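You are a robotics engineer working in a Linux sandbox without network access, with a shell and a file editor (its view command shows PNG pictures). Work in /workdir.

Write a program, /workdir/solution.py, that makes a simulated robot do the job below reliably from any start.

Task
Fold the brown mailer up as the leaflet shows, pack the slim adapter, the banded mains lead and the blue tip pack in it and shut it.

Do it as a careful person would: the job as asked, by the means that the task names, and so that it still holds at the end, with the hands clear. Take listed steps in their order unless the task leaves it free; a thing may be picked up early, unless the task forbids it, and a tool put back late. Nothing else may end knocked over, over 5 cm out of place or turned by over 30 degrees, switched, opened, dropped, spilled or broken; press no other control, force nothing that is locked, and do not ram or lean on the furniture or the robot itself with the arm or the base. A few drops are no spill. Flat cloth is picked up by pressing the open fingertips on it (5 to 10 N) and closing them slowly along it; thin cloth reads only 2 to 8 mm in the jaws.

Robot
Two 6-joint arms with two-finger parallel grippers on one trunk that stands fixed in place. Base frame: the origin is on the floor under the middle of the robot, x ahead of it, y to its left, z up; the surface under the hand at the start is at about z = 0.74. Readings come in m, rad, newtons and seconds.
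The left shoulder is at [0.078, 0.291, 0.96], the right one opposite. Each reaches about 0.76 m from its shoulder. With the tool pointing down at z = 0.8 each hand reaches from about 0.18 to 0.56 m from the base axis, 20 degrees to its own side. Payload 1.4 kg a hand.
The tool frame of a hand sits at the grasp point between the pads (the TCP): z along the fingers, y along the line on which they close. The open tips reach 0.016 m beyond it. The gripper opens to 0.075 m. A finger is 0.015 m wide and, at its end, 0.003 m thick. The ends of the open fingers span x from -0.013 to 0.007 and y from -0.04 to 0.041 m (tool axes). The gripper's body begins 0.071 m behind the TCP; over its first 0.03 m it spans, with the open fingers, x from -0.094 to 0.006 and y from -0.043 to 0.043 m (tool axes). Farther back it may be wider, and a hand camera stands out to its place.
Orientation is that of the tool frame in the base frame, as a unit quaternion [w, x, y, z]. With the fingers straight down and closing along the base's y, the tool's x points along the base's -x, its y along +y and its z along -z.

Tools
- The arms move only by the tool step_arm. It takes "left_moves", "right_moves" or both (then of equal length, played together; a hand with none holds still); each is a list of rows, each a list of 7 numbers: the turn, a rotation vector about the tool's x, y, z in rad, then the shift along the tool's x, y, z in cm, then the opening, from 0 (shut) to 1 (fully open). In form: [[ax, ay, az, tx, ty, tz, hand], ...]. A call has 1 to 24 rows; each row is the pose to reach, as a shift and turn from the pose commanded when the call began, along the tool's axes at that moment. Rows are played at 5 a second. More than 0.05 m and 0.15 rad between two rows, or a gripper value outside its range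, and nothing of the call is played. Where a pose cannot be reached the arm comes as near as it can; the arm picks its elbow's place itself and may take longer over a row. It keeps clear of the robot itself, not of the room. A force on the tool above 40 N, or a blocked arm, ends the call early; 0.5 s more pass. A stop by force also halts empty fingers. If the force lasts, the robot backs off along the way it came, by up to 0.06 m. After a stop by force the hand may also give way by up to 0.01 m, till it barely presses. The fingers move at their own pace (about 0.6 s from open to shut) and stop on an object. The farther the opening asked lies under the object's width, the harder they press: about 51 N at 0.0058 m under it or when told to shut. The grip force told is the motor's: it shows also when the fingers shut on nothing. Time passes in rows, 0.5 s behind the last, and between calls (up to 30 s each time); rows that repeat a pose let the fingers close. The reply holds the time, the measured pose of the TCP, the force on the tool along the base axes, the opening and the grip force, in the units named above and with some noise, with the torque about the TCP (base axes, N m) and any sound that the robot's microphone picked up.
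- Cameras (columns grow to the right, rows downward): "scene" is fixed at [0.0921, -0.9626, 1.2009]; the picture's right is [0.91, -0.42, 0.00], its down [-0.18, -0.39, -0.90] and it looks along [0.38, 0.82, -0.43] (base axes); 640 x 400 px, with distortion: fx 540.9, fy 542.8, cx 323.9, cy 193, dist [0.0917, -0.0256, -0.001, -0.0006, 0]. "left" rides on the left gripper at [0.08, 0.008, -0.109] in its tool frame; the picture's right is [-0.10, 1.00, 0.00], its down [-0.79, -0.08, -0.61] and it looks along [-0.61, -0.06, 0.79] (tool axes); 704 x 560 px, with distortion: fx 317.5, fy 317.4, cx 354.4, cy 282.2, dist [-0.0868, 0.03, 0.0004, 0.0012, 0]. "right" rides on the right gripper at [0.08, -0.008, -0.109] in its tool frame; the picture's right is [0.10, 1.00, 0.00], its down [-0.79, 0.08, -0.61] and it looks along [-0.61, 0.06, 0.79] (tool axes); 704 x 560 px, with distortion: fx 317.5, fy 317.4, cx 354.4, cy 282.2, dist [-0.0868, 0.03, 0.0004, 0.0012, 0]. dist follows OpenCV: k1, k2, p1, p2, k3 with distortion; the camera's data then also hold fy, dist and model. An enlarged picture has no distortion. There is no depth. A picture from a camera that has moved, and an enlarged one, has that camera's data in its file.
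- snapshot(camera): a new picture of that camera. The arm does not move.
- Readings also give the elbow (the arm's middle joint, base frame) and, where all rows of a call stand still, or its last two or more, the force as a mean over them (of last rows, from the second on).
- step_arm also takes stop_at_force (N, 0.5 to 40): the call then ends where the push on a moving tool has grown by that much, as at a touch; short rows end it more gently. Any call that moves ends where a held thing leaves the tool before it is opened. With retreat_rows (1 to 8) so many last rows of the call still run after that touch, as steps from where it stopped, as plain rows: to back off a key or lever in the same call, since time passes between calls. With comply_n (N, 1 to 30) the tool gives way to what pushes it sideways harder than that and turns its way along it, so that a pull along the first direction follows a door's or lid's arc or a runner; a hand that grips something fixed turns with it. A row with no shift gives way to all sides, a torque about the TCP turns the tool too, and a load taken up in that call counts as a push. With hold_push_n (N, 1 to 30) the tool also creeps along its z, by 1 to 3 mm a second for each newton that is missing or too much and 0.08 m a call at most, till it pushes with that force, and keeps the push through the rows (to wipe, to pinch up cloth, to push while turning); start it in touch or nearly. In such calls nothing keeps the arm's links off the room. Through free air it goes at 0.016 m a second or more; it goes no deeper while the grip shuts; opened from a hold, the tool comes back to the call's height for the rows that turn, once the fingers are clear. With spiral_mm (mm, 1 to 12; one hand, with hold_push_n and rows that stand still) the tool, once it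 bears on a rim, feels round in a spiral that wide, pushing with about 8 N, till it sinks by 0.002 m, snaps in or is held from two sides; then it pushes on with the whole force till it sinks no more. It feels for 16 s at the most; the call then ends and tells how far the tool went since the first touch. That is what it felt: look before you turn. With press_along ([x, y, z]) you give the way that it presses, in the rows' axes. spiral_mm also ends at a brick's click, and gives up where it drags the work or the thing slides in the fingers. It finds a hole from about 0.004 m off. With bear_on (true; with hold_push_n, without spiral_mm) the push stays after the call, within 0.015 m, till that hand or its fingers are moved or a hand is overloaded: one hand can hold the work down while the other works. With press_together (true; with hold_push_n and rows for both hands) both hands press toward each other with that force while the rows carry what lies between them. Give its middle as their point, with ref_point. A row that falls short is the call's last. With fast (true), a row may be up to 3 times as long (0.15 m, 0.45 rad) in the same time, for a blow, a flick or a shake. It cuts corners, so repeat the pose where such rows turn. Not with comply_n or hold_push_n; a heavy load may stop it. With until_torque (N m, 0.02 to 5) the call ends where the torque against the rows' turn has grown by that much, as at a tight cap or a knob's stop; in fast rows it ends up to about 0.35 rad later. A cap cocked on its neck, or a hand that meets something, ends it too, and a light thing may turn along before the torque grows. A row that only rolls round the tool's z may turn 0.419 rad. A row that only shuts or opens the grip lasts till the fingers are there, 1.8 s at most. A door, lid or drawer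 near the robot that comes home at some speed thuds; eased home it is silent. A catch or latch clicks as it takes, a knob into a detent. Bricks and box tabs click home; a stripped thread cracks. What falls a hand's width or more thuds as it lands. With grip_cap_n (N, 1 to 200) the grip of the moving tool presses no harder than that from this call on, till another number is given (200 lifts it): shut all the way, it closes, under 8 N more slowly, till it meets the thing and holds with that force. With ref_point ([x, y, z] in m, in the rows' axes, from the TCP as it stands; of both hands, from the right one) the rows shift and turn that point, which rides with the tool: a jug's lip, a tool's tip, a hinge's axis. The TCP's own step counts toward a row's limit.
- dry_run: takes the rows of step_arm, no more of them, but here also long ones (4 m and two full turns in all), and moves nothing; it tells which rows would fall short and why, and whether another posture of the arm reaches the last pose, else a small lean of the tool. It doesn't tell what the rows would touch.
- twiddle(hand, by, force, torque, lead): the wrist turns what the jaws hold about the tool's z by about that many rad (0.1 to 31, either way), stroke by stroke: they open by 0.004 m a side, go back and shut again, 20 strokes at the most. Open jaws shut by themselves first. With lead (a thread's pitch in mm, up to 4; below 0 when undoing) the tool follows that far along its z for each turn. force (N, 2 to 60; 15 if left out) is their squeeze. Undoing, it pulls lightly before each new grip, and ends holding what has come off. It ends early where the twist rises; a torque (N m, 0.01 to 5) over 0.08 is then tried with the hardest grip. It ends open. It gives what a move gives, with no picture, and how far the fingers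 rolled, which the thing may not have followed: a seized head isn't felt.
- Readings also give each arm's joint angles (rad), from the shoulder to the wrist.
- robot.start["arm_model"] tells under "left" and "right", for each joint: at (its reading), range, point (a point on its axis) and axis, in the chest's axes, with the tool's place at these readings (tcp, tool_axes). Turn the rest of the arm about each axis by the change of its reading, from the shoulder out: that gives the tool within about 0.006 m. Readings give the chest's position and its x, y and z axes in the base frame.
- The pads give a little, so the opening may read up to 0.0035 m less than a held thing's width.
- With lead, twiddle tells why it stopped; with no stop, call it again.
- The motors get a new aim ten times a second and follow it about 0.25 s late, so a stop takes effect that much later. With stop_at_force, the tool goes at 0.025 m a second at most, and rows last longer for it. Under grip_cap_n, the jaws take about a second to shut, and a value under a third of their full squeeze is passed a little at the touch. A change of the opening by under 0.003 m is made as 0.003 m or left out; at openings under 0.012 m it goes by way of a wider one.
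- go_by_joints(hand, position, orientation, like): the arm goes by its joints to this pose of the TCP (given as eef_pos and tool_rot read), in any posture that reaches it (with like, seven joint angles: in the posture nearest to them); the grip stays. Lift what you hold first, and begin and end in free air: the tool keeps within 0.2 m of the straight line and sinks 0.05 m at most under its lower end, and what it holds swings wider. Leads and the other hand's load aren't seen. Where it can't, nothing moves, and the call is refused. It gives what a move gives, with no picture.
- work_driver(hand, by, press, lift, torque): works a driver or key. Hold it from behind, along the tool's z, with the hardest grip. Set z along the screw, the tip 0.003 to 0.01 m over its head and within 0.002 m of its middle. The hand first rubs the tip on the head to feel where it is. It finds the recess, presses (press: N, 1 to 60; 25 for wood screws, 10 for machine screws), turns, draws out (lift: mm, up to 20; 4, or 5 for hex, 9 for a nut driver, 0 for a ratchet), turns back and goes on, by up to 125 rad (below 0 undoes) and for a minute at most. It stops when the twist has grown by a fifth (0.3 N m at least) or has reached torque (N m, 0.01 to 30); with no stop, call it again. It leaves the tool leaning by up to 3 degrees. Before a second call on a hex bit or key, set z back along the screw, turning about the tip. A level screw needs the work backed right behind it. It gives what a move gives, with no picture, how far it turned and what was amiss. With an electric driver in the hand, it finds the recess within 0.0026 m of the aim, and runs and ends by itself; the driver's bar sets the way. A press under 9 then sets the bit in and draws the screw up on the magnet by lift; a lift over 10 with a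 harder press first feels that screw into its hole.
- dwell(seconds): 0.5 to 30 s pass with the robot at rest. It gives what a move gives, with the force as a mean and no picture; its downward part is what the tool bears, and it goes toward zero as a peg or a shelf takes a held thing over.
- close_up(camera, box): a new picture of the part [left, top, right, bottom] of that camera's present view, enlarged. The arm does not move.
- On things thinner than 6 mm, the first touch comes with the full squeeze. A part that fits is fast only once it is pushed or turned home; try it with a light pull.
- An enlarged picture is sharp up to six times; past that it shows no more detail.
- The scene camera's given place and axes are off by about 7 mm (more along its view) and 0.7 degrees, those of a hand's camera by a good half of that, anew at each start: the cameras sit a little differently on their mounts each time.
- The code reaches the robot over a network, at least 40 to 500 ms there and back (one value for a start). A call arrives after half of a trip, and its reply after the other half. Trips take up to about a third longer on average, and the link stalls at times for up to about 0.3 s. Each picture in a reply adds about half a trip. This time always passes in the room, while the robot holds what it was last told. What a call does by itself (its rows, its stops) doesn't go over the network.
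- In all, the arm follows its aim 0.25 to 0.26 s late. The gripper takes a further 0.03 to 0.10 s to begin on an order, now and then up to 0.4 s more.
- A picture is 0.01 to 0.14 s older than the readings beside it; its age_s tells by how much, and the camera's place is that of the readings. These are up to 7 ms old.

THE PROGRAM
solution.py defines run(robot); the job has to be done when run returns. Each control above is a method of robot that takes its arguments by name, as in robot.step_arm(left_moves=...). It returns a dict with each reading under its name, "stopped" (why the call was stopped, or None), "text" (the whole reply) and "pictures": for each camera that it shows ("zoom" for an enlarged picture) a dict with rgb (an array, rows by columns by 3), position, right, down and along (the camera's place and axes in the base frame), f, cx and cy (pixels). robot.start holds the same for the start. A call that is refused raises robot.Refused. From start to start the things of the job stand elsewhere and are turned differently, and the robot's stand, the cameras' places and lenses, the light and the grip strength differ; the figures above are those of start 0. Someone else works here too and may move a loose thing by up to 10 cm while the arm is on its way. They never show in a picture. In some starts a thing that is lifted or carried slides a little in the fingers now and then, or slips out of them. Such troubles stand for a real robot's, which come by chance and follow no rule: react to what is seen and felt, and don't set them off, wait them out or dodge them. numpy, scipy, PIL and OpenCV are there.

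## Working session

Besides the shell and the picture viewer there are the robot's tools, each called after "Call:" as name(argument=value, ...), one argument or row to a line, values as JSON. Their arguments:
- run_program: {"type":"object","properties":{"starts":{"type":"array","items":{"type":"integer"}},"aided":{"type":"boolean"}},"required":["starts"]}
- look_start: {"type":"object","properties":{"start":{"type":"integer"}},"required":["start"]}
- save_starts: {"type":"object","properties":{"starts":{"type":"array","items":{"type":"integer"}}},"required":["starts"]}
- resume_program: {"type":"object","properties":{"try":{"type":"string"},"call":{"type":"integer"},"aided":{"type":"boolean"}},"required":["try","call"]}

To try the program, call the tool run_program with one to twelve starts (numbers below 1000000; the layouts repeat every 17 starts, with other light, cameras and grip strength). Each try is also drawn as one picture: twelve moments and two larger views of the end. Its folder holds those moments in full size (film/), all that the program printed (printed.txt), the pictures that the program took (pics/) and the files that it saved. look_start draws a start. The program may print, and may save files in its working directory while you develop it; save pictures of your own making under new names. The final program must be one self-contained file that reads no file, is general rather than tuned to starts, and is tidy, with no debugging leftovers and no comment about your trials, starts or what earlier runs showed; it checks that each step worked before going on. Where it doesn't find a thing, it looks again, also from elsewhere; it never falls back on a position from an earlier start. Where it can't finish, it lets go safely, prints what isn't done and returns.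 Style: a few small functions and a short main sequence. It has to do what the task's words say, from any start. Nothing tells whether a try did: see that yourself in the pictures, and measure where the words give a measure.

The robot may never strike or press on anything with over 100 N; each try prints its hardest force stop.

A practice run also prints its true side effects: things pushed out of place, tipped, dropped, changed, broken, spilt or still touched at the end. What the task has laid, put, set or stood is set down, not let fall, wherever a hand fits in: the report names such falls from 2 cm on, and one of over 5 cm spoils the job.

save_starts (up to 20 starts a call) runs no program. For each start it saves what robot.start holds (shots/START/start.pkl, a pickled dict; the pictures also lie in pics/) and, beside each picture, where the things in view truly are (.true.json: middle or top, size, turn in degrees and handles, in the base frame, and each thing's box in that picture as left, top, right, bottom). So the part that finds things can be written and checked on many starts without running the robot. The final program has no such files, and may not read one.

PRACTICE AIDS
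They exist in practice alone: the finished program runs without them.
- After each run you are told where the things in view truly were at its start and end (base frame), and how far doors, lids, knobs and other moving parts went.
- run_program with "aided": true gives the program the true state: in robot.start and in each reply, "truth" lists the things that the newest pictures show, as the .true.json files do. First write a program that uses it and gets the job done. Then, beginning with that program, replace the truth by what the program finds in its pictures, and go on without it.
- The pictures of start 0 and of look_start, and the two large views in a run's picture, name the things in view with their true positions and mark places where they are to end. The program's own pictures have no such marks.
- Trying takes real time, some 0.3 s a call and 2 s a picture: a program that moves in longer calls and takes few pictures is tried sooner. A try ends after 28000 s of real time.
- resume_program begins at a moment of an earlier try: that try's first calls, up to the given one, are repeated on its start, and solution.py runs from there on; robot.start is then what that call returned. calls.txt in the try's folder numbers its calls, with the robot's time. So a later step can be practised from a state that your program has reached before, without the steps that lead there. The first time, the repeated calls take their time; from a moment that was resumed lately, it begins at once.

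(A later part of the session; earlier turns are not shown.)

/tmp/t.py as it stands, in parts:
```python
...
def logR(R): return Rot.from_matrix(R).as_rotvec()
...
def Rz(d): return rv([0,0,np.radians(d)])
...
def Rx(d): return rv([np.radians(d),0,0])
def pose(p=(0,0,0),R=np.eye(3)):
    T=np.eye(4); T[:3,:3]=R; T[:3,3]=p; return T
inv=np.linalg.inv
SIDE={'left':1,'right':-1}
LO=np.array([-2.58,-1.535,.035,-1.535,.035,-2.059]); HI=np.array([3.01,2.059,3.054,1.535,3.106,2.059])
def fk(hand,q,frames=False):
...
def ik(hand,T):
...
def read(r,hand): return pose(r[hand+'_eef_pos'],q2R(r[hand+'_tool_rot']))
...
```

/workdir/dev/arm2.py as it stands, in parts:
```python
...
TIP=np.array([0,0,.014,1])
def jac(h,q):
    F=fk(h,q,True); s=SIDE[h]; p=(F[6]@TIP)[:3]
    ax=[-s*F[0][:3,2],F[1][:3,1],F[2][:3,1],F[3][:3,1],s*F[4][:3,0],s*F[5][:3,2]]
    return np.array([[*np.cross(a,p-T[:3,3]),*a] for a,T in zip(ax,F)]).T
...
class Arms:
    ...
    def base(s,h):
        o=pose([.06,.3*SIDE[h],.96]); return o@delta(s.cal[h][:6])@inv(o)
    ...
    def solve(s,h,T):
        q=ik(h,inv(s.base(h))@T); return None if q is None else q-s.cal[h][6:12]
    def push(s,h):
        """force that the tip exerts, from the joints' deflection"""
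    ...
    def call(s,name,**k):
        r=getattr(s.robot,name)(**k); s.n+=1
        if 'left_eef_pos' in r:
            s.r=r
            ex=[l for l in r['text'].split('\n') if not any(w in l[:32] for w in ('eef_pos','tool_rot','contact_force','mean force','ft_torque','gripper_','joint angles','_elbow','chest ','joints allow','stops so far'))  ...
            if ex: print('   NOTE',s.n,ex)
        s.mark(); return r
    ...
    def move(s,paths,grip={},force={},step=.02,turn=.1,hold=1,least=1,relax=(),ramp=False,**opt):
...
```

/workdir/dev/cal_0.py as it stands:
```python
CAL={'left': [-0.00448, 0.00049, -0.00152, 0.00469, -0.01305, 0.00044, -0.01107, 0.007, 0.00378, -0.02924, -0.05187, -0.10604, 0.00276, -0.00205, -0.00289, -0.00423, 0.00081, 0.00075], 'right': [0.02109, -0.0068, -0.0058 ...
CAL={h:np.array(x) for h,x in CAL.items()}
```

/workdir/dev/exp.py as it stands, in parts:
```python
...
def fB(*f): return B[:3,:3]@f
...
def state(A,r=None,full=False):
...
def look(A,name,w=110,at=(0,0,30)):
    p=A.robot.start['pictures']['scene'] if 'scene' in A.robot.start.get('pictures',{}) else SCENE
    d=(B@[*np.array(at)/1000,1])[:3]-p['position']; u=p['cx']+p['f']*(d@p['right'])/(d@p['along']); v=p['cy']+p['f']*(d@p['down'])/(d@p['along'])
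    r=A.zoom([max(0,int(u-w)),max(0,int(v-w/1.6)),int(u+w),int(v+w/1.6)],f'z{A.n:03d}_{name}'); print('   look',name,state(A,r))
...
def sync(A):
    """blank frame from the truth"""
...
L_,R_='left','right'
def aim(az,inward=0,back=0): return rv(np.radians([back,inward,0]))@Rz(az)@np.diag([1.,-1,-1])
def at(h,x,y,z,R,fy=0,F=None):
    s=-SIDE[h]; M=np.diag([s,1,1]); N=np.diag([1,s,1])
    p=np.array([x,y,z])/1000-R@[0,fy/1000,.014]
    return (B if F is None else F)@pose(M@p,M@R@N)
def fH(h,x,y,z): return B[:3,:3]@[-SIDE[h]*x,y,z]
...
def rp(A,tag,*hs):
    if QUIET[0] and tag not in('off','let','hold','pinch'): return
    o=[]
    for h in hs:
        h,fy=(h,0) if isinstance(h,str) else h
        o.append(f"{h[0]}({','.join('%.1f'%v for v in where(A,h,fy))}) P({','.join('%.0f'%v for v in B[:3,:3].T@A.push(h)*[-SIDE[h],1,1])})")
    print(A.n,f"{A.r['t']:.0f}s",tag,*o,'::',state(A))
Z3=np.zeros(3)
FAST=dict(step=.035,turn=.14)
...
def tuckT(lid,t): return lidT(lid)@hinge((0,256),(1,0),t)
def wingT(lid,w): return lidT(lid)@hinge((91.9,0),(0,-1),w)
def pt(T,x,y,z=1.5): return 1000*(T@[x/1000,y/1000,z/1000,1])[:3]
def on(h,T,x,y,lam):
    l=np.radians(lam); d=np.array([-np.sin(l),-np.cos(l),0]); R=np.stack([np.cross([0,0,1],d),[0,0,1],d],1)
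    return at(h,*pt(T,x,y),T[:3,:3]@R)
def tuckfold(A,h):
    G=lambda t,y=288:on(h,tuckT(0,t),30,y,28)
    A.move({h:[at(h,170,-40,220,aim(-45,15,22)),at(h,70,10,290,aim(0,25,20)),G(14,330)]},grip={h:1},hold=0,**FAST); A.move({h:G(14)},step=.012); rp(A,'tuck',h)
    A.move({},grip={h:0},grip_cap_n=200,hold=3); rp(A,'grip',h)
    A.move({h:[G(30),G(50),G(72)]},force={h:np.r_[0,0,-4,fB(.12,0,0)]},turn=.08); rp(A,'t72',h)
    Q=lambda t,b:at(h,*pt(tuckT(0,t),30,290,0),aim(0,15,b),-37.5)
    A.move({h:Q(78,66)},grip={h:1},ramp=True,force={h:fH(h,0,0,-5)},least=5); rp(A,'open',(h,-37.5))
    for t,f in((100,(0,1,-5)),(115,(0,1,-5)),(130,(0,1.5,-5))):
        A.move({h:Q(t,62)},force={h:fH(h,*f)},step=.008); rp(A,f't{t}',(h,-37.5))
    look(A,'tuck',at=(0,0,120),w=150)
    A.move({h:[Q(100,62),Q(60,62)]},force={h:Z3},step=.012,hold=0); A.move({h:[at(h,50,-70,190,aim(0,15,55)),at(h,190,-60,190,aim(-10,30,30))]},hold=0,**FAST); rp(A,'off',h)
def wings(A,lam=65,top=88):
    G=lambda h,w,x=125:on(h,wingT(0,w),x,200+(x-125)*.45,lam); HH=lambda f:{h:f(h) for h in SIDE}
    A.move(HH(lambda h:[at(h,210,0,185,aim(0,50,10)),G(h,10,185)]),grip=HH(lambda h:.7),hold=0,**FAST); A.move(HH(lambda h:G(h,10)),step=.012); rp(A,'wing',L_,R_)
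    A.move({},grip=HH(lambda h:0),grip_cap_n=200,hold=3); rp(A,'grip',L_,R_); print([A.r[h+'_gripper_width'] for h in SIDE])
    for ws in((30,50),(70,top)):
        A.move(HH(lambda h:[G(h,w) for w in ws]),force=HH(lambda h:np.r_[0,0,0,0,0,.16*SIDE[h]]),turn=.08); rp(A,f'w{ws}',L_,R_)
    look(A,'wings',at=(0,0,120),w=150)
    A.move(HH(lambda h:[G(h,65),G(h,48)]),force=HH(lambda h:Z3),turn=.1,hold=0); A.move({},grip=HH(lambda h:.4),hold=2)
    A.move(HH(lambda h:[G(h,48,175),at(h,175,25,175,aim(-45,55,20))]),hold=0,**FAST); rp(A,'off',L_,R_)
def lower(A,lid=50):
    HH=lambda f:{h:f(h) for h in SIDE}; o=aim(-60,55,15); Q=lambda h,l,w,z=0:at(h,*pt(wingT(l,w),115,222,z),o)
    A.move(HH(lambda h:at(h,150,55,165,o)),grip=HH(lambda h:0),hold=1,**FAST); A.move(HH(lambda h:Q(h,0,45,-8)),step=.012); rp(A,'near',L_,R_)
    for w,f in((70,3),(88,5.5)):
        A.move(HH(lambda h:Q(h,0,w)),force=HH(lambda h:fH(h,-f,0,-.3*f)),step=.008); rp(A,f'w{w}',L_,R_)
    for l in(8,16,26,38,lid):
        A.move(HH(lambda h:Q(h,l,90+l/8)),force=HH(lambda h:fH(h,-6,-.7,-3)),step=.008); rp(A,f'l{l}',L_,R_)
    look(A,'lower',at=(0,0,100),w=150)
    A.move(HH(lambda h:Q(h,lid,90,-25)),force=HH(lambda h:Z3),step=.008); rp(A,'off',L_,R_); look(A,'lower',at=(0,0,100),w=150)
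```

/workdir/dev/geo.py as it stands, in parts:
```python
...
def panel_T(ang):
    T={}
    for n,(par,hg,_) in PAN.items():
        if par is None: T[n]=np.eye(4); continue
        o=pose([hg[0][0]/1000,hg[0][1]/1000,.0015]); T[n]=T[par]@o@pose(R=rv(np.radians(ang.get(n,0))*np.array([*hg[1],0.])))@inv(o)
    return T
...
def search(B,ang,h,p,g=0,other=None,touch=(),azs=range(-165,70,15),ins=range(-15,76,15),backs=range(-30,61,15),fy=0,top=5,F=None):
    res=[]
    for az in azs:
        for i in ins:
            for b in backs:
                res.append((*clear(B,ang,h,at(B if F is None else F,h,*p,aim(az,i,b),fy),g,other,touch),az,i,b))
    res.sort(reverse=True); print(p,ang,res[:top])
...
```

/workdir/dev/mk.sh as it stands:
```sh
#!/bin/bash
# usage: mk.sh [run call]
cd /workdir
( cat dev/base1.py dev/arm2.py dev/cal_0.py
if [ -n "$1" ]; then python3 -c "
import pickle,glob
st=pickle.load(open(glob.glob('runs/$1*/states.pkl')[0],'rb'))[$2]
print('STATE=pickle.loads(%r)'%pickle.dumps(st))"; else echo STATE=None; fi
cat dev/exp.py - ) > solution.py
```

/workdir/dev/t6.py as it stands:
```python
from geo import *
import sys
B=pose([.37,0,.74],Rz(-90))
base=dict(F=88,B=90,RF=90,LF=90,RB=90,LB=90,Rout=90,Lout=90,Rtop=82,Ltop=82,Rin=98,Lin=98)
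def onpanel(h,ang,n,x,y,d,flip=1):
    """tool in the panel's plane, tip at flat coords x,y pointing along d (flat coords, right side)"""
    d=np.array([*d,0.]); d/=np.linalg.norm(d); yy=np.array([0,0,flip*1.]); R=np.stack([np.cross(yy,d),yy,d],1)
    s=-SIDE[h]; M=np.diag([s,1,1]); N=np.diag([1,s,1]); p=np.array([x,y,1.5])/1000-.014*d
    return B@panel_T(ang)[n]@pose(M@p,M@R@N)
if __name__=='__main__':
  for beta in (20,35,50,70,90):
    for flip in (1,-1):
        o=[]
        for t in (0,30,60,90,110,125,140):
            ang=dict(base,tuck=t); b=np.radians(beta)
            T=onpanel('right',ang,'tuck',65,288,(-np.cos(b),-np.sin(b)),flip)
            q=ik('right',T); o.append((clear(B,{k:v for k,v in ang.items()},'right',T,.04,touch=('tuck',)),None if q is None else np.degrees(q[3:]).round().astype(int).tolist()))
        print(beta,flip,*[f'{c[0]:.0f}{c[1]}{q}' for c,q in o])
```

```bash
cd /workdir/dev; python3 - <<'EOF'
s=open('exp.py').read()
i=s.index('def tuckfold'); j=s.index('def wings'); k=s.index('def lower')
s=s[:i]+'''def tuckfold(A,h):
    G=lambda t,y=288:on(h,tuckT(0,t),30,y,28)
    A.move({h:[at(h,170,-40,220,aim(-45,15,22)),at(h,70,10,290,aim(0,25,20)),G(10,330)]},grip={h:1},hold=0,**FAST); A.move({h:G(10)},step=.012); rp(A,'tuck',h)
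    A.move({},grip={h:0},grip_cap_n=200,hold=3); rp(A,'grip',h)
    A.move({h:[G(30),G(50),G(74)]},force={h:np.r_[0,0,-4,fB(.12,0,0)]},turn=.08); rp(A,'t72',h)
    A.move({h:G(38)},force={h:Z3},hold=0); A.move({},grip={h:.5},hold=2)
    A.move({h:[G(38,335),at(h,190,-20,230,aim(-10,30,30))]},hold=0,**FAST); rp(A,'off',h)
'''+s[j:k]+'''def lower(A,lid=52,dn=2):
    HH=lambda f:{h:f(h) for h in SIDE}; o=aim(22,48,-5)
    def D(l,w,gap,z=0,u=214,**k):
        R=Rx(.8*l)@o
        A.move(HH(lambda h:at(h,*pt(wingT(l,w),128,u,z),R,gap/2)),grip=HH(lambda h:gap/75),ramp=True,**k); rp(A,f'l{l}w{w}',(L_,gap/2),(R_,gap/2))
    A.move(HH(lambda h:at(h,185,45,175,o,30)),grip=HH(lambda h:.8),hold=1,**FAST); D(0,45,60,-10,step=.012)
    F=lambda x,y,z:dict(force=HH(lambda h:fH(h,x,y,z)),step=.008)
    D(0,70,56,**F(-2,-.5,0)); D(0,97,52,**F(-4,0,0)); D(0,99,42,**F(-4,0,-dn),least=3)
    for l in(10,20,30,41,lid): D(l,99,42,**F(-4,-1,-dn-l/50))
    look(A,'lower',at=(0,0,100),w=150)
    D(lid,88,42,**F(0,-1,-1)); D(lid-8,88,55,-3,**F(0,0,0))
    A.move(HH(lambda h:at(h,170,-20,130,Rx(30)@o,27)),step=.015); rp(A,'off',L_,R_); look(A,'lower',at=(0,0,100),w=150)
'''
open('exp.py','w').write(s)
EOF
./mk.sh 067 269 <<'EOF'
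def main(A):
    A.move({h:at(h,200,-50,150,aim(-70,15,20)) for h in SIDE},**FAST); sync(A)
    tuckfold(A,R_); sync(A); wings(A); sync(A); lower(A)
EOF
```

```text
(no output)
```

Call:
resume_program(
  try="067_start0",
  call=269,
  aided=true,
)

```text
start 0: the program crashed; ended at 561 s after 17 calls; force stops 0; side effects: none; picture: runs/070_start0/film.png
truly, at the start (base frame, m): brown mailer middle [0.366, -0.027, 0.741], turned -78.0 degrees; slim adapter middle [0.411, 0.278, 0.753], turned -7.0 degrees; brown mailer inside top [0.37, -0.026, 0.743], turned -78.0 degrees; banded mains lead middle [0.544, 0.354, 0.749], turned -165.0 degrees; blue tip pack middle [0.369, -0.336, 0.749], turned -59.0 degrees; brown mailer right front ear middle [0.299, -0.173, 0.741], turned to -0.0 degrees (shut 90.0, open 0.0); brown mailer right outer wall middle [0.395, -0.161, 0.741], turned to 0.0 degrees (shut 90.0, open 0.0); brown mailer front wall middle [0.27, -0.047, 0.741], turned to 0.0 degrees (shut 90.0, open 0.0); brown mailer left inner wall middle [0.321, 0.18, 0.741], turned to 0.0 degrees (shut 90.0, open 0.0); brown mailer left wall top middle [0.328, 0.144, 0.741], turned to 0.0 degrees (shut 90.0, open 0.0); brown mailer right wall top middle [0.403, -0.197, 0.741], turned to 0.0 degrees (shut 90.0, open 0.0); brown mailer left outer wall middle [0.336, 0.108, 0.741], turned to 0.0 degrees (shut 90.0, open 0.0); brown mailer left front ear middle [0.244, 0.079, 0.741], turned to -0.0 degrees (shut 90.0, open 0.0); brown mailer right inner wall middle [0.411, -0.233, 0.741], turned to 0.0 degrees (shut 90.0, open 0.0); brown mailer right back ear middle [0.488, -0.132, 0.741], turned to 0.0 degrees (shut 90.0, open 0.0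); brown mailer left back ear middle [0.433, 0.12, 0.741], turned to 0.0 degrees (shut 90.0, open 0.0)
truly, at the end (base frame, m): brown mailer middle [0.388, 0.021, 0.741], turned -96.0 degrees; slim adapter middle [0.399, 0.069, 0.756], turned -6.0 degrees; brown mailer inside top [0.392, 0.02, 0.743], turned -96.0 degrees; banded mains lead middle [0.398, 0.018, 0.752], turned -174.0 degrees; blue tip pack middle [0.442, -0.314, 0.749], turned -73.0 degrees; brown mailer left lid wing middle [0.445, 0.126, 0.873], turned to 45.8 degrees (shut 90.0, open 0.0); brown mailer right lid wing middle [0.423, -0.093, 0.873], turned to 45.7 degrees (shut 90.0, open 0.0); brown mailer left wall top middle [0.398, 0.121, 0.81], turned to 81.2 degrees (shut 90.0, open 0.0); brown mailer right wall top middle [0.379, -0.079, 0.81], turned to 81.1 degrees (shut 90.0, open 0.0); brown mailer left outer wall middle [0.399, 0.124, 0.776], turned to 89.7 degrees (shut 90.0, open 0.0); brown mailer right outer wall middle [0.378, -0.082, 0.776], turned to 89.7 degrees (shut 90.0, open 0.0); brown mailer left inner wall middle [0.398, 0.117, 0.777], turned to 98.2 degrees (shut 90.0, open 0.0); brown mailer left back ear middle [0.434, 0.117, 0.774], turned to 89.6 degrees (shut 90.0, open 0.0); brown mailer right inner wall middle [0.379, -0.075, 0.777], turned to 98.3 degrees (shut 90.0, open 0.0); brown mailer left front ear middle [0.363, 0.124, 0.774], turned to 89.6 degrees (shut 90.0, open 0.0); brown mailer tuck flap middle [0.434, 0.016, 0.959], turned to 35.1 degrees (shut 90.0, open 0.0)
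truly, parts that move: brown mailer right front ear turns from 90 (shut) to 0 (open) degrees: -0 at the start, -0 to 89.6 on the way, 89.6 at the end; brown mailer right outer wall turns from 90 (shut) to 0 (open) degrees: 0 at the start, 0 to 89.7 on the way, 89.7 at the end; brown mailer front wall turns from 90 (shut) to 0 (open) degrees: 0 at the start, 0 to 89.4 on the way, 89.4 at the end; brown mailer left inner wall turns from 90 (shut) to 0 (open) degrees: 0 at the start, 0 to 98.4 on the way, 98.2 at the end; brown mailer left wall top turns from 90 (shut) to 0 (open) degrees: 0 at the start, 0 to 81.2 on the way, 81.2 at the end; brown mailer right wall top turns from 90 (shut) to 0 (open) degrees: 0 at the start, 0 to 81.1 on the way, 81.1 at the end; brown mailer left outer wall turns from 90 (shut) to 0 (open) degrees: 0 at the start, 0 to 89.7 on the way, 89.7 at the end; brown mailer left front ear turns from 90 (shut) to 0 (open) degrees: -0 at the start, -0 to 89.6 on the way, 89.6 at the end
   B [0.386, 0.02, 0.741] -95.8
   B [0.386, 0.02, 0.741] -95.8
272 526s tuck r(29.7,60.1,223.6) P(-1,1,-2) :: box 0,-0,1 y-96 t0 | Ltop 81 | LFear 90 | Lout 90 | Lin 98 | LBear 90 | Rtop 81 | B 90
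273 528s grip r(28.9,59.6,223.2) P(-1,1,-2) :: box 1,3,1 y-95 t0 | tuckflap 8 | lid 2
274 532s t72 r(26.5,31.2,199.4) P(1,-1,-2) :: box -0,2,1 y-95 t0 | tuckflap 72 | Rin 98
277 539s off r(193.0,-16.8,230.3) P(-0,-2,0) :: box -0,1,1 y-96 t0 | tuckflap 36 | Rout 90 | RFear 90
   B [0.387, 0.02, 0.741] -95.8
279 545s wing l(124.2,59.0,137.7) P(-0,0,-0) r(125.3,56.2,134.7) P(-1,1,-1) :: box 0,0,1 y-96 t0
280 547s grip l(124.0,60.5,137.6) P(-0,0,-0) r(124.9,57.7,135.2) P(-1,1,-1) :: box -1,1,1 y-96 t0 | Lwing 11 | Rwing 10 | lid 0
[0.0021, 0.0021]
281 550s w(30, 50) l(114.7,39.6,137.7) P(-0,1,-0) r(112.0,38.2,137.0) P(5,-5,4) :: box -2,-0,2 y-96 t0 | Lwing 50 | Rwing 49
282 553s w(70, 88) l(93.4,31.6,137.9) P(0,-1,0) r(91.6,30.4,135.7) P(1,-1,1) :: box -1,1,2 y-95 t0 | Lwing 88 | Rwing 87
   look wings box -1,-0,1 y-96 t0
286 560s off l(175.4,31.0,175.7) P(2,-3,2) r(176.8,30.0,175.0) P(2,-2,1) :: box -1,1,1 y-96 t0 | Lwing 46 | Rwing 46
   B [0.388, 0.021, 0.741] -95.8
Traceback (most recent call last):
  File "solution.py", line 186, in run
    sync(A); main(A)
             ~~~~^^^
  File "solution.py", line 395, in main
    tuckfold(A,R_); sync(A); wings(A); sync(A); lower(A)
                                                ~~~~~^^^
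  File "solution.py", line 386, in lower
    A.move(HH(lambda h:at(h,185,45,175,o,30)),grip=HH(lambda h:.8),hold=1,**FAST); D(0,45,60,-10,step=.012)
    ~~~~~~^^^^^^^^^^^^^^^^^^^^^^^^^^^^^^^^^^^^^^^^^^^^^^^^^^^^^^^^^^^^^^^^^^^^^^^
  File "solution.py", line 110, in move
    if q is None or (q<LO).any() or (q>HI).any(): raise RuntimeError(f'unreachable {h} {i} {q} {goal[h][:3,3]}')
                                                  ^^^^^^^^^^^^^^^^^^^^^^^^^^^^^^^^^^^^^^^^^^^^^^^^^^^^^^^^^^^^^^
RuntimeError: unreachable left 7 [ 0.021   0.7394  1.1127  1.5369  0.7969 -2.0361] [0.4808 0.1994 0.9305]
```

```bash
cd /workdir/dev; python3 - <<'EOF'
s=open('arm2.py').read()
s=s.replace('''        q=ik(h,inv(s.base(h))@T); return None if q is None else q-s.cal[h][6:12]
''','''        T=inv(s.base(h))@T; q=ik(h,T); off=s.cal[h][6:12]
        if q is None: return None
        lo,hi=LO+off+.06,HI+off-.06; W=np.array([1,1,1,.03,.03,.03])
        if (q<lo).any() or (q>hi).any():
            print('   soft',h,np.round(np.maximum(lo-q,q-hi).clip(0),2))
            for _ in range(6):
                q=np.clip(q,lo,hi); free=(q>lo)&(q<hi); F=fk(h,q)
                q[free]+=np.linalg.lstsq((jac(h,q)*W[:,None])[:,free],W*np.r_[((T-F)@TIP)[:3],logR(T[:3,:3]@F[:3,:3].T)],rcond=None)[0]
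        return q-off
''')
open('arm2.py','w').write(s)
s=open('exp.py').read()
s=s.replace("at(h,185,45,175,o,30)","at(h,170,40,172,aim(10,42,0),30)").replace("o=aim(22,48,-5)","o=aim(20,44,-4)")
open('exp.py','w').write(s)
EOF
./mk.sh 070 286 <<'EOF'
def main(A):
    lower(A)
EOF
```

```text
(no output)
```

Call:
resume_program(
  try="070_start0",
  call=286,
  aided=true,
)

```text
start 0: the program crashed; ended at 580 s after 10 calls; force stops 1, the hardest at 45 N; side effects: sample box lid is still touched; sample box flap is still touched; sample box right dust is still touched; sample box left dust is still touched; picture: runs/071_start0/film.png
truly, at the start (base frame, m): brown mailer middle [0.366, -0.027, 0.741], turned -78.0 degrees; slim adapter middle [0.411, 0.278, 0.753], turned -7.0 degrees; brown mailer inside top [0.37, -0.026, 0.743], turned -78.0 degrees; banded mains lead middle [0.544, 0.354, 0.749], turned -165.0 degrees; blue tip pack middle [0.369, -0.336, 0.749], turned -59.0 degrees; brown mailer right front ear middle [0.299, -0.173, 0.741], turned to -0.0 degrees (shut 90.0, open 0.0); brown mailer right outer wall middle [0.395, -0.161, 0.741], turned to 0.0 degrees (shut 90.0, open 0.0); brown mailer front wall middle [0.27, -0.047, 0.741], turned to 0.0 degrees (shut 90.0, open 0.0); brown mailer left inner wall middle [0.321, 0.18, 0.741], turned to 0.0 degrees (shut 90.0, open 0.0); brown mailer left wall top middle [0.328, 0.144, 0.741], turned to 0.0 degrees (shut 90.0, open 0.0); brown mailer right wall top middle [0.403, -0.197, 0.741], turned to 0.0 degrees (shut 90.0, open 0.0); brown mailer left outer wall middle [0.336, 0.108, 0.741], turned to 0.0 degrees (shut 90.0, open 0.0); brown mailer left front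 ear middle [0.244, 0.079, 0.741], turned to -0.0 degrees (shut 90.0, open 0.0); brown mailer right inner wall middle [0.411, -0.233, 0.741], turned to 0.0 degrees (shut 90.0, open 0.0); brown mailer right back ear middle [0.488, -0.132, 0.741], turned to 0.0 degrees (shut 90.0, open 0.0); brown mailer left back ear middle [0.433, 0.12, 0.741], turned to 0.0 degrees (shut 90.0, open 0.0)
truly, at the end (base frame, m): brown mailer middle [0.342, 0.028, 0.742], turned -97.0 degrees; slim adapter middle [0.353, 0.076, 0.756], turned -8.0 degrees; banded mains lead middle [0.351, 0.026, 0.752], turned -176.0 degrees; blue tip pack middle [0.442, -0.314, 0.749], turned -73.0 degrees; brown mailer right lid wing middle [0.35, -0.085, 0.86], turned to 41.7 degrees (shut 90.0, open 0.0); brown mailer left lid wing middle [0.376, 0.135, 0.86], turned to 42.1 degrees (shut 90.0, open 0.0); brown mailer lid middle [0.379, 0.023, 0.867], turned to 22.9 degrees (shut 90.0, open 0.0); brown mailer tuck flap middle [0.324, 0.03, 0.928], turned to 58.2 degrees (shut 90.0, open 0.0); brown mailer right wall top middle [0.33, -0.072, 0.809], turned to 94.9 degrees (shut 90.0, open 0.0); brown mailer left wall top middle [0.353, 0.127, 0.809], turned to 94.9 degrees (shut 90.0, open 0.0); brown mailer right outer wall middle [0.33, -0.075, 0.776], turned to 89.6 degrees (shut 90.0, open 0.0); brown mailer right inner wall middle [0.331, -0.068, 0.775], turned to 84.5 degrees (shut 90.0, open 0.0); brown mailer left outer wall middle [0.354, 0.131, 0.776], turned to 89.6 degrees (shut 90.0, open 0.0); brown mailer left inner wall middle [0.353, 0.123, 0.775], turned to 84.5 degrees (shut 90.0, open 0.0); brown mailer back wall middle [0.405, 0.02, 0.776], turned to 91.1 degrees (shut 90.0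, open 0.0); brown mailer left front ear middle [0.318, 0.131, 0.774], turned to 89.6 degrees (shut 90.0, open 0.0)
truly, parts that move: brown mailer right front ear turns from 90 (shut) to 0 (open) degrees: -0 at the start, -0 to 89.6 on the way, 89.6 at the end; brown mailer right outer wall turns from 90 (shut) to 0 (open) degrees: 0 at the start, 0 to 89.7 on the way, 89.6 at the end; brown mailer front wall turns from 90 (shut) to 0 (open) degrees: 0 at the start, 0 to 89.4 on the way, 89.4 at the end; brown mailer left inner wall turns from 90 (shut) to 0 (open) degrees: 0 at the start, 0 to 98.4 on the way, 84.5 at the end; brown mailer left wall top turns from 90 (shut) to 0 (open) degrees: 0 at the start, 0 to 95.6 on the way, 94.9 at the end; brown mailer right wall top turns from 90 (shut) to 0 (open) degrees: 0 at the start, 0 to 95.6 on the way, 94.9 at the end; brown mailer left outer wall turns from 90 (shut) to 0 (open) degrees: 0 at the start, 0 to 89.7 on the way, 89.6 at the end; brown mailer left front ear turns from 90 (shut) to 0 (open) degrees: -0 at the start, -0 to 89.6 on the way, 89.6 at the end
,1 y-96 t0 | Rwing 46 | Lwing 46 | Ltop 81 | Rtop 81 | tuckflap 35 | LBear 90 | Lout 90 | Rout 90 | Lin 98 | Rin 98
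289 567s l0w70 l(99.9,30.2,151.6) P(-1,-0,0) r(100.5,30.4,151.3) P(-1,-0,0) :: box 2,-25,1 y-99 t0 | Lwing 54 | Rwing 47 | lid 5
290 570s l0w97 l(92.4,32.1,152.6) P(-6,-0,-4) r(94.4,29.4,149.3) P(-8,1,-6) :: box -0,-29,1 y-97 t0 | Rwing 56 | Lwing 59
291 571s l0w99 l(92.5,32.1,152.1) P(-6,-0,-5) r(94.0,29.7,149.9) P(-7,1,-5) :: box -0,-29,1 y-96 t0 | Rwing 58 | Lwing 58
292 573s l10w99 l(89.0,8.3,144.5) P(-6,1,-6) r(88.6,6.0,142.5) P(-6,1,-5) :: box -0,-45,1 y-96 t0 | Rwing 50 | Lwing 51 | lid 15 | Rtop 85 | Ltop 85 | Rin 95 | Lin 95 | B 91
293 574s l20w99 l(88.1,0.5,138.9) P(-6,2,-8) r(87.2,-2.3,136.4) P(-7,2,-6) :: box -0,-48,1 y-96 t0 | lid 22 | Rtop 95 | Ltop 95 | Rin 84 | Lin 84
294 576s l30w99 l(87.6,6.7,143.4) P(-9,4,-12) r(85.2,3.1,140.1) P(-13,5,-11) :: box -0,-48,2 y-96 t0 | Rwing 46 | Lwing 47
295 578s l41w99 l(87.5,12.5,151.2) P(-15,12,-20) r(83.7,9.0,147.2) P(-19,11,-16) :: box -0,-48,2 y-96 t0 | Rwing 43 | Lwing 44 | lid 24 | tuckflap 45
   NOTE 296 ['stopped in row 4 (right hand): the force on the tool passed its limit at 45 N (the readings are from after the stop); the commanded pose is now the measured one']
STOPPED stopped in row 4 (right hand): the force on the tool passed its limit at 45 N (the readings are from after the stop); the commanded pose is now the measured one
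Traceback (most recent call last):
  File "solution.py", line 194, in run
    sync(A); main(A)
             ~~~~^^^
  File "solution.py", line 402, in main
    lower(A)
    ~~~~~^^^
  File "solution.py", line 397, in lower
    for l in(10,20,30,41,lid): D(l,99,42,**F(-4,-1,-dn-l/50))
                               ~^^^^^^^^^^^^^^^^^^^^^^^^^^^^^
  File "solution.py", line 393, in D
    A.move(HH(lambda h:at(h,*pt(wingT(l,w),128,u,z),R,gap/2)),grip=HH(lambda h:gap/75),ramp=True,**k); rp(A,f'l{l}w{w}',(L_,gap/2),(R_,gap/2))
    ~~~~~~^^^^^^^^^^^^^^^^^^^^^^^^^^^^^^^^^^^^^^^^^^^^^^^^^^^^^^^^^^^^^^^^^^^^^^^^^^^^^^^^^^^^^^^^^^^
  File "solution.py", line 138, in move
    if r['stopped'] or 'out of reach' in r['text']: raise RuntimeError('stopped')
                                                    ^^^^^^^^^^^^^^^^^^^^^^^^^^^^^
RuntimeError: stopped
```

```bash
cd /workdir; head -3 runs/071_start0/printed.txt; ls runs/071_start0/film
```

```text
   B [0.388, 0.021, 0.741] -95.8
288 565s l0w45 l(124.8,46.4,151.5) P(-0,0,1) r(124.1,47.3,149.8) P(-0,-0,1) :: box 0,0,1 y-96 t0 | Rwing 46 | Lwing 46 | Ltop 81 | Rtop 81 | tuckflap 35 | LBear 90 | Lout 90 | Rout 90 | Lin 98 | Rin 98
289 567s l0w70 l(99.9,30.2,151.6) P(-1,-0,0) r(100.5,30.4,151.3) P(-1,-0,0) :: box 2,-25,1 y-99 t0 | Lwing 54 | Rwing 47 | lid 5
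00_518s.png
01_518s.png
02_547s.png
03_547s.png
04_547s.png
05_547s.png
06_576s.png
07_576s.png
08_576s.png
09_576s.png
10_580s.png
11_580s.png
```

View /workdir/runs/071_start0/film.png

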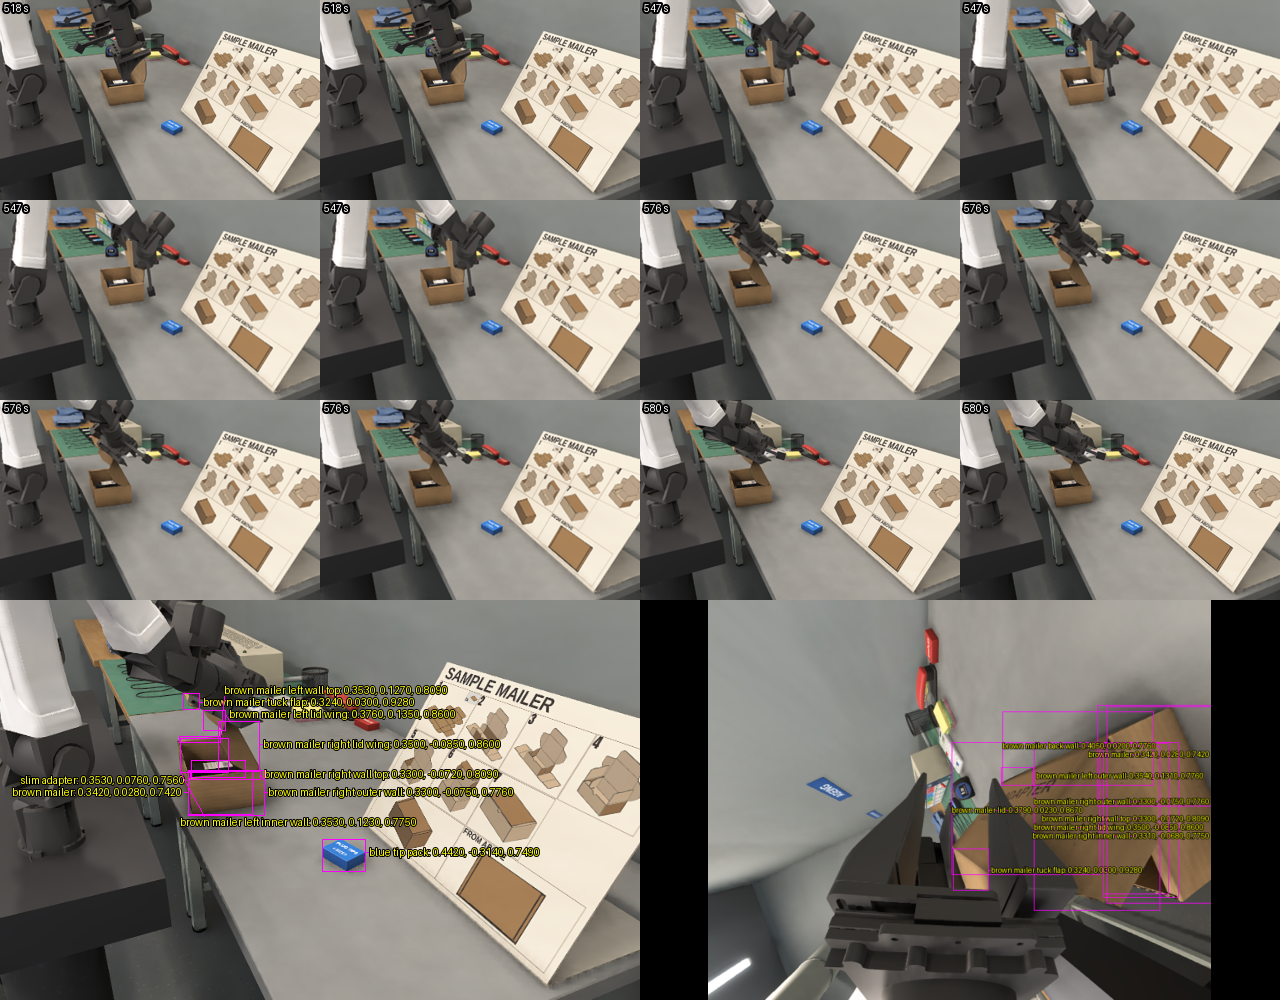

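```bash
cd /workdir/dev; python3 - <<'EOF'
s=open('exp.py').read()
j=s.index('def wings')
s=s[:j]+'''def wings(A,lam=60,top=112):
    G=lambda h,w,x=125:on(h,wingT(0,w),x,200+(x-125)*.55,lam); HH=lambda f:{h:f(h) for h in SIDE}
    A.move(HH(lambda h:[at(h,210,0,185,aim(0,50,10)),G(h,5,185)]),grip=HH(lambda h:.7),hold=0,**FAST); A.move(HH(lambda h:G(h,5)),step=.012); rp(A,'wing',L_,R_)
    A.move({},grip=HH(lambda h:0),grip_cap_n=200,hold=3); rp(A,'grip',L_,R_); print([A.r[h+'_gripper_width'] for h in SIDE])
    M=lambda h,m:np.r_[0,0,-2,0,0,m*SIDE[h]]
    A.move(HH(lambda h:[G(h,w) for w in(20,35,50,65)]),force=HH(lambda h:M(h,.16)),turn=.1,hold=0); rp(A,'w65',L_,R_)
    for h in SIDE:
        A.move({h:[G(h,w) for w in(80,96,top)]},turn=.1); rp(A,'top',h); A.move({h:[G(h,w) for w in(96,80,62)]},force={h:Z3},turn=.14,hold=0)
    A.move({},grip=HH(lambda h:.4),hold=2)
    A.move(HH(lambda h:[G(h,62,175),at(h,165,15,170,aim(-45,55,20))]),hold=0,**FAST); rp(A,'off',L_,R_)
def die(A,u=205):
    HH=lambda f:{h:f(h) for h in SIDE}; o=aim(0,55,0)
    def D(x,v,gap,**k):
        A.move(HH(lambda h:at(h,x,62.5-v,u-62.5,o,gap/2)),grip=HH(lambda h:gap/75),ramp=True,**k); rp(A,f'x{x}v{v}',(L_,gap/2),(R_,gap/2))
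    F=lambda x:dict(force=HH(lambda h:fH(h,x,0,0)),step=.008)
    D(160,33,60,hold=0,**FAST); D(122,33,55,step=.012); D(100,37,52,**F(-2)); D(85,36,44,**F(-3.5)); D(66,30,35,**F(-3)); D(64,12,16,**F(-1),least=3)
    A.move(HH(lambda h:at(h,64,61,u-62.5,o)),grip=HH(lambda h:0),force=HH(lambda h:Z3),grip_cap_n=25,hold=4); rp(A,'pinch',L_,R_); print([A.r[h+'_gripper_width'] for h in SIDE])
    look(A,'die',at=(0,0,100),w=150)
    D(66,36,44,grip_cap_n=200,least=3,hold=0); D(125,40,55,step=.015,hold=0); A.move(HH(lambda h:at(h,190,0,170,aim(-30,40,15))),hold=0,**FAST); rp(A,'off',L_,R_); look(A,'die',at=(0,0,100),w=150)
def shut(A,h,g,x=30,s=42):
    o=aim(-30,40,-15)
    A.move({g:[at(g,170,60,150,aim(-30,40,0)),at(g,110,130,110,o),at(g,0,90,45,o),at(g,0,72,35,o)]},grip={g:0},hold=0,**FAST)
    Q=lambda l,t,b,z=0:at(h,*pt(tuckT(l,t),x,256+s,z),aim(0,20,b),37.5)
    A.move({h:[at(h,130,0,270,aim(0,25,5),37.5),Q(0,35,-5,-25)]},grip={h:1},hold=0,**FAST); A.move({h:Q(0,35,-5,-4)},step=.01); rp(A,'near',(h,37.5),g)
    for l,t,b,f in((8,46,-5,(-1,-1.5)),(25,48,0,(-.5,-2)),(45,52,5,(0,-2)),(50,70,10,(3,-3)),(52,90,15,(4,-3)),(54,108,15,(4.5,-3)),(61,109,15,(4.5,-2.5)),(67,106,12,(4,-2.5))):
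        A.move({h:Q(l,t,b)},force={h:fH(h,0,*f),g:fH(g,0,-max(0,f[0]-2),0)},step=.008); rp(A,f'l{l}t{t}',(h,37.5),g)
    look(A,'in',at=(0,0,80),w=150)
'''
open('exp.py','w').write(s)
EOF
./mk.sh 067 269 <<'EOF'
def main(A):
    A.move({h:at(h,200,-50,150,aim(-70,15,20)) for h in SIDE},**FAST); sync(A)
    wings(A); sync(A); die(A); sync(A); tuckfold(A,R_); sync(A); shut(A,R_,L_)
EOF
```

```text
(no output)
```

Call:
resume_program(
  try="067_start0",
  call=269,
  aided=true,
)

```text
start 0: the program crashed; ended at 587 s after 30 calls; force stops 0; side effects: none; picture: runs/072_start0/film.png
truly, at the start (base frame, m): brown mailer middle [0.366, -0.027, 0.741], turned -78.0 degrees; slim adapter middle [0.411, 0.278, 0.753], turned -7.0 degrees; brown mailer inside top [0.37, -0.026, 0.743], turned -78.0 degrees; banded mains lead middle [0.544, 0.354, 0.749], turned -165.0 degrees; blue tip pack middle [0.369, -0.336, 0.749], turned -59.0 degrees; brown mailer right front ear middle [0.299, -0.173, 0.741], turned to -0.0 degrees (shut 90.0, open 0.0); brown mailer right outer wall middle [0.395, -0.161, 0.741], turned to 0.0 degrees (shut 90.0, open 0.0); brown mailer front wall middle [0.27, -0.047, 0.741], turned to 0.0 degrees (shut 90.0, open 0.0); brown mailer left inner wall middle [0.321, 0.18, 0.741], turned to 0.0 degrees (shut 90.0, open 0.0); brown mailer left wall top middle [0.328, 0.144, 0.741], turned to 0.0 degrees (shut 90.0, open 0.0); brown mailer right wall top middle [0.403, -0.197, 0.741], turned to 0.0 degrees (shut 90.0, open 0.0); brown mailer left outer wall middle [0.336, 0.108, 0.741], turned to 0.0 degrees (shut 90.0, open 0.0); brown mailer left front ear middle [0.244, 0.079, 0.741], turned to -0.0 degrees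 (shut 90.0, open 0.0); brown mailer right inner wall middle [0.411, -0.233, 0.741], turned to 0.0 degrees (shut 90.0, open 0.0); brown mailer right back ear middle [0.488, -0.132, 0.741], turned to 0.0 degrees (shut 90.0, open 0.0); brown mailer left back ear middle [0.433, 0.12, 0.741], turned to 0.0 degrees (shut 90.0, open 0.0)
truly, at the end (base frame, m): brown mailer middle [0.381, 0.015, 0.741], turned -95.0 degrees; slim adapter middle [0.391, 0.063, 0.756], turned -6.0 degrees; brown mailer inside top [0.385, 0.015, 0.743], turned -95.0 degrees; banded mains lead middle [0.39, 0.012, 0.752], turned -173.0 degrees; blue tip pack middle [0.442, -0.314, 0.749], turned -73.0 degrees; brown mailer left lid wing middle [0.427, 0.101, 0.872], turned to 96.5 degrees (shut 90.0, open 0.0); brown mailer left wall top middle [0.39, 0.115, 0.81], turned to 81.2 degrees (shut 90.0, open 0.0); brown mailer right lid wing middle [0.41, -0.077, 0.872], turned to 97.3 degrees (shut 90.0, open 0.0); brown mailer left outer wall middle [0.39, 0.118, 0.776], turned to 89.7 degrees (shut 90.0, open 0.0); brown mailer left inner wall middle [0.39, 0.111, 0.777], turned to 98.2 degrees (shut 90.0, open 0.0); brown mailer left front ear middle [0.355, 0.118, 0.774], turned to 89.6 degrees (shut 90.0, open 0.0); brown mailer left back ear middle [0.425, 0.112, 0.774], turned to 89.6 degrees (shut 90.0, open 0.0); brown mailer right wall top middle [0.372, -0.084, 0.81], turned to 81.0 degrees (shut 90.0, open 0.0); brown mailer tuck flap middle [0.424, 0.011, 0.959], turned to 35.7 degrees (shut 90.0, open 0.0); brown mailer lid middle [0.444, 0.01, 0.872], turned to 1.4 degrees (shut 90.0, open 0.0); brown mailer right outer wall middle [0.371, -0.088, 0.776], turned to 89.7 degrees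 (shut 90.0, open 0.0)
truly, parts that move: brown mailer right front ear turns from 90 (shut) to 0 (open) degrees: -0 at the start, -0 to 89.6 on the way, 89.6 at the end; brown mailer right outer wall turns from 90 (shut) to 0 (open) degrees: 0 at the start, 0 to 89.7 on the way, 89.7 at the end; brown mailer front wall turns from 90 (shut) to 0 (open) degrees: 0 at the start, 0 to 0 on the way, 0 at the end; brown mailer left inner wall turns from 90 (shut) to 0 (open) degrees: 0 at the start, 0 to 98.4 on the way, 98.2 at the end; brown mailer left wall top turns from 90 (shut) to 0 (open) degrees: 0 at the start, 0 to 81.2 on the way, 81.2 at the end; brown mailer right wall top turns from 90 (shut) to 0 (open) degrees: 0 at the start, 0 to 81.1 on the way, 81 at the end; brown mailer left outer wall turns from 90 (shut) to 0 (open) degrees: 0 at the start, 0 to 89.7 on the way, 89.7 at the end; brown mailer left front ear turns from 90 (shut) to 0 (open) degrees: -0 at the start, -0 to 89.6 on the way, 89.6 at the end
8.5) P(-1,-0,0) :: box -0,0,1 y-96 t0 | Rwing 92 | Lwing 88 | lid 1
284 555s x85v36 l(80.5,23.9,142.2) P(-2,1,0) r(78.6,23.1,138.8) P(-1,-0,0) :: box -0,0,1 y-96 t0 | Rwing 114 | Lwing 111 | lid -1
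285 557s x66v30 l(61.4,30.2,141.6) P(-2,0,0) r(60.1,31.6,142.9) P(-1,0,0) :: box 2,-1,1 y-95 t0 | Lwing 136 | Rwing 140
286 560s x64v12 l(61.0,45.6,141.7) P(0,0,1) r(60.9,47.9,143.5) P(1,-0,1) :: box 2,-6,1 y-95 t0 | Lwing 160 | Rwing 164
287 561s pinch l(62.3,56.2,141.4) P(1,0,1) r(61.8,56.8,142.2) P(2,-0,1) :: box 2,-7,1 y-95 t0 | Lwing 172 | Rwing 172
[0.0064, 0.0072]
   look die box 2,-7,1 y-95 t0
289 564s x66v36 l(65.0,24.6,138.4) P(1,1,1) r(65.7,24.4,138.9) P(-0,1,-0) :: box 2,-6,1 y-95 t0 | Lwing 131 | Rwing 133
290 565s x125v40 l(125.6,24.5,142.1) P(1,-1,2) r(126.7,23.3,139.9) P(1,-1,2) :: box 2,-6,1 y-95 t0 | Rwing 97 | Lwing 97
291 568s off l(189.0,2.1,172.3) P(1,-0,0) r(186.6,1.4,171.0) P(3,-2,2) :: box 2,-6,1 y-95 t0
   look die box 2,-6,1 y-95 t0
   B [0.38, 0.016, 0.741] -95.3
294 574s tuck r(29.0,58.0,223.7) P(-1,1,-2) :: box 0,0,1 y-95 t0 | B 90
295 576s grip r(28.6,58.1,222.4) P(-1,1,-1) :: box -0,2,1 y-95 t0 | tuckflap 8 | lid 2
296 581s t72 r(26.4,31.3,198.8) P(2,-1,-3) :: box -0,1,2 y-95 t0 | tuckflap 72
299 587s off r(191.1,-15.1,230.8) P(1,-3,2) :: box 1,1,1 y-95 t0 | tuckflap 36
   B [0.381, 0.015, 0.741] -95.3
Traceback (most recent call last):
  File "solution.py", line 194, in run
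    sync(A); main(A)
             ~~~~^^^
  File "solution.py", line 409, in main
    wings(A); sync(A); die(A); sync(A); tuckfold(A,R_); sync(A); shut(A,R_,L_)
                                                                 ~~~~^^^^^^^^^
  File "solution.py", line 401, in shut
    A.move({g:[at(g,170,60,150,aim(-30,40,0)),at(g,110,130,110,o),at(g,0,90,45,o),at(g,0,72,35,o)]},grip={g:0},hold=0,**FAST)
    ~~~~~~^^^^^^^^^^^^^^^^^^^^^^^^^^^^^^^^^^^^^^^^^^^^^^^^^^^^^^^^^^^^^^^^^^^^^^^^^^^^^^^^^^^^^^^^^^^^^^^^^^^^^^^^^^^^^^^^^^^
  File "solution.py", line 118, in move
    if q is None or (q<LO).any() or (q>HI).any(): raise RuntimeError(f'unreachable {h} {i} {q} {goal[h][:3,3]}')
                                                  ^^^^^^^^^^^^^^^^^^^^^^^^^^^^^^^^^^^^^^^^^^^^^^^^^^^^^^^^^^^^^^
RuntimeError: unreachable left 3 None [0.5022 0.1434 0.8739]
```

```bash
cd /workdir/dev; head -14 ../runs/072_start0/printed.txt; cat > t8.py <<'EOF'
from t6 import *
B=pose([.385,0,.74],Rz(-90))
R_,L_='right','left'
def P(ang,n,x,y,z): return (panel_T(ang)[n]@[x/1000,y/1000,z/1000,1])[:3]*1000
for lid in (0,):
  ang=dict(base,tuck=35,Rwing=95,Lwing=95,lid=lid)
  for p in ((0,69,25),(50,69,25),(50,69,10)):
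    search(B,ang,L_,p,0,touch=('B',),azs=range(-90,50,15),ins=range(30,71,10),backs=range(-30,1,10),top=4)
EOF
python3 t8.py
```

```text
   B [0.386, 0.02, 0.741] -95.8
   B [0.386, 0.02, 0.741] -95.8
272 526s wing l(125.8,60.5,135.7) P(-1,0,-1) r(123.7,61.5,136.0) P(-0,0,-0) :: box 0,-0,1 y-96 t0 | Ltop 81 | Rtop 81 | LBear 90 | Lout 90 | Lin 98 | Rout 90 | Rin 98 | LFear 90
273 528s grip l(125.6,61.9,135.8) P(-1,-0,-0) r(123.6,61.4,135.9) P(-0,0,-1) :: box 0,-0,2 y-96 t0 | Rwing 5 | Lwing 6
[0.0021, 0.0021]
274 532s w65 l(106.4,33.4,135.8) P(1,-1,-0) r(105.0,32.8,135.8) P(1,-1,-1) :: box 0,-1,1 y-96 t0 | Rwing 64 | Lwing 65
275 535s top l(76.7,34.7,135.7) P(1,-1,-1) :: box -1,1,1 y-97 t0 | Lwing 113
277 540s top r(77.4,35.3,136.6) P(0,-1,-1) :: box -1,3,2 y-96 t0 | Rwing 112 | Lwing 62
280 547s off l(168.9,25.7,170.8) P(1,-3,2) r(167.5,24.8,169.6) P(3,-4,3) :: box 3,0,1 y-96 t0 | Rwing 58 | Lwing 58 | RFear 90
   B [0.386, 0.017, 0.741] -95.5
281 550s x160v33 l(159.0,32.6,142.9) P(-0,-1,-1) r(158.8,35.3,142.3) P(0,-1,1) :: box -0,0,1 y-96 t0
282 552s x122v33 l(121.6,28.0,141.6) P(-0,0,1) r(122.5,27.2,136.8) P(-1,0,-1) :: box -0,0,1 y-96 t0
283 553s x100v37 l(98.4,25.2,141.1) P(-2,0,1) r(96.2,24.1,138.5) P(-1,-0,0) :: box -0,0,1 y-96 t0 | Rwing 92 | Lwing 88 | lid 1
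284 555s x85v36 l(80.5,23.9,142.2) P(-2,1,0) r(78.6,23.1,138.8) P(-1,-0,0) :: box -0,0,1 y-96 t0 | Rwing 114 | Lwing 111 | lid -1
(0, 69, 25) {'F': 88, 'B': 90, 'RF': 90, 'LF': 90, 'RB': 90, 'LB': 90, 'Rout': 90, 'Lout': 90, 'Rtop': 82, 'Ltop': 82, 'Rin': 98, 'Lin': 98, 'tuck': 35, 'Rwing': 95, 'Lwing': 95, 'lid': 0} [(np.float64(7.8), 'B', -75, 50, -20), (np.float64(7.4), 'B', -75, 60, -20), (np.float64(6.8), 'B', -60, 50, -20), (np.float64(6.6), 'joint', -75, 70, -20)]
(50, 69, 25) {'F': 88, 'B': 90, 'RF': 90, 'LF': 90, 'RB': 90, 'LB': 90, 'Rout': 90, 'Lout': 90, 'Rtop': 82, 'Ltop': 82, 'Rin': 98, 'Lin': 98, 'tuck': 35, 'Rwing': 95, 'Lwing': 95, 'lid': 0} [(np.float64(5.6), 'B', -75, 50, -20), (np.float64(5.2), 'joint', -90, 40, -20), (np.float64(5.2), 'B', -60, 40, -20), (np.float64(5.1), 'B', -75, 60, -20)]
(50, 69, 10) {'F': 88, 'B': 90, 'RF': 90, 'LF': 90, 'RB': 90, 'LB': 90, 'Rout': 90, 'Lout': 90, 'Rtop': 82, 'Ltop': 82, 'Rin': 98, 'Lin': 98, 'tuck': 35, 'Rwing': 95, 'Lwing': 95, 'lid': 0} [(np.float64(5.6), 'base', -75, 40, -20), (np.float64(5.6), 'B', -90, 40, -20), (np.float64(5.3), 'base', -75, 50, -20), (np.float64(5.0), 'base', -60, 40, -20)]
```

```bash
cd /workdir/dev; python3 - <<'EOF'
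s=open('exp.py').read()
j=s.index('def shut')
s=s[:j]+'''def shut(A,h,g,x=15,s=42):
    o=aim(-45,45,-15)
    Q=lambda l,t,b,z=0:at(h,*pt(tuckT(l,t),x,256+s,z),aim(0,20,b),37.5)
    A.move({h:[at(h,130,0,270,aim(0,25,5),37.5),Q(0,35,-5,-25)]},grip={h:1,g:0},hold=0,**FAST); A.move({h:Q(0,35,-5,-4)},step=.01); rp(A,'near',(h,37.5),g)
    for l,t,b,f in((8,46,-5,(-1,-1.5)),(25,48,0,(-.5,-2)),(45,52,5,(0,-2)),(50,70,10,(3,-3)),(52,90,15,(4,-3)),(54,108,15,(4.5,-3)),(61,109,15,(4.5,-2.5)),(67,106,12,(4,-2.5))):
        if l==50: A.move({g:[at(g,160,55,120,aim(-45,45,0)),at(g,110,90,60,o),at(g,-10,88,35,o)]},hold=0,**FAST); A.move({g:at(g,-10,70,25,o)},step=.01); rp(A,'stop',g)
        A.move({h:Q(l,t,b)},force={h:fH(h,0,*f),g:fH(g,0,-max(0,f[0]-2),0)},step=.008); rp(A,f'l{l}t{t}',(h,37.5),g)
    look(A,'in',at=(0,0,80),w=150)
'''
open('exp.py','w').write(s)
EOF
./mk.sh 072 299 <<'EOF'
def main(A):
    h=R_; shut(A,R_,L_)
    A.move({h:at(h,15,-80,110,aim(0,20,12),37.5)},force={h:Z3,L_:Z3},step=.01); rp(A,'let',h)
    A.move({h:at(h,15,-75,160,aim(0,20,12),37.5)},step=.02); A.move({h:at(h,15,-40,150,aim(0,20,10))},grip={h:0},hold=3); rp(A,'over',h)
    for y,z in((-40,105),(-45,85),(-48,72)):
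        A.move({h:at(h,15,y,z,aim(0,20,10))},force={h:[0,0,-4]},step=.01); rp(A,'press',h)
    A.move({},force={h:[0,0,-10]},least=3); rp(A,'press',h)
    A.move({h:at(h,15,-48,110,aim(0,20,10))},force={h:Z3},step=.01); rp(A,'up',h); look(A,'shut',at=(0,0,60),w=120); A.call('dwell',seconds=5);  look(A,'shut',at=(0,0,60),w=120); print(state(A,full=True))
EOF
```

```text
(no output)
```

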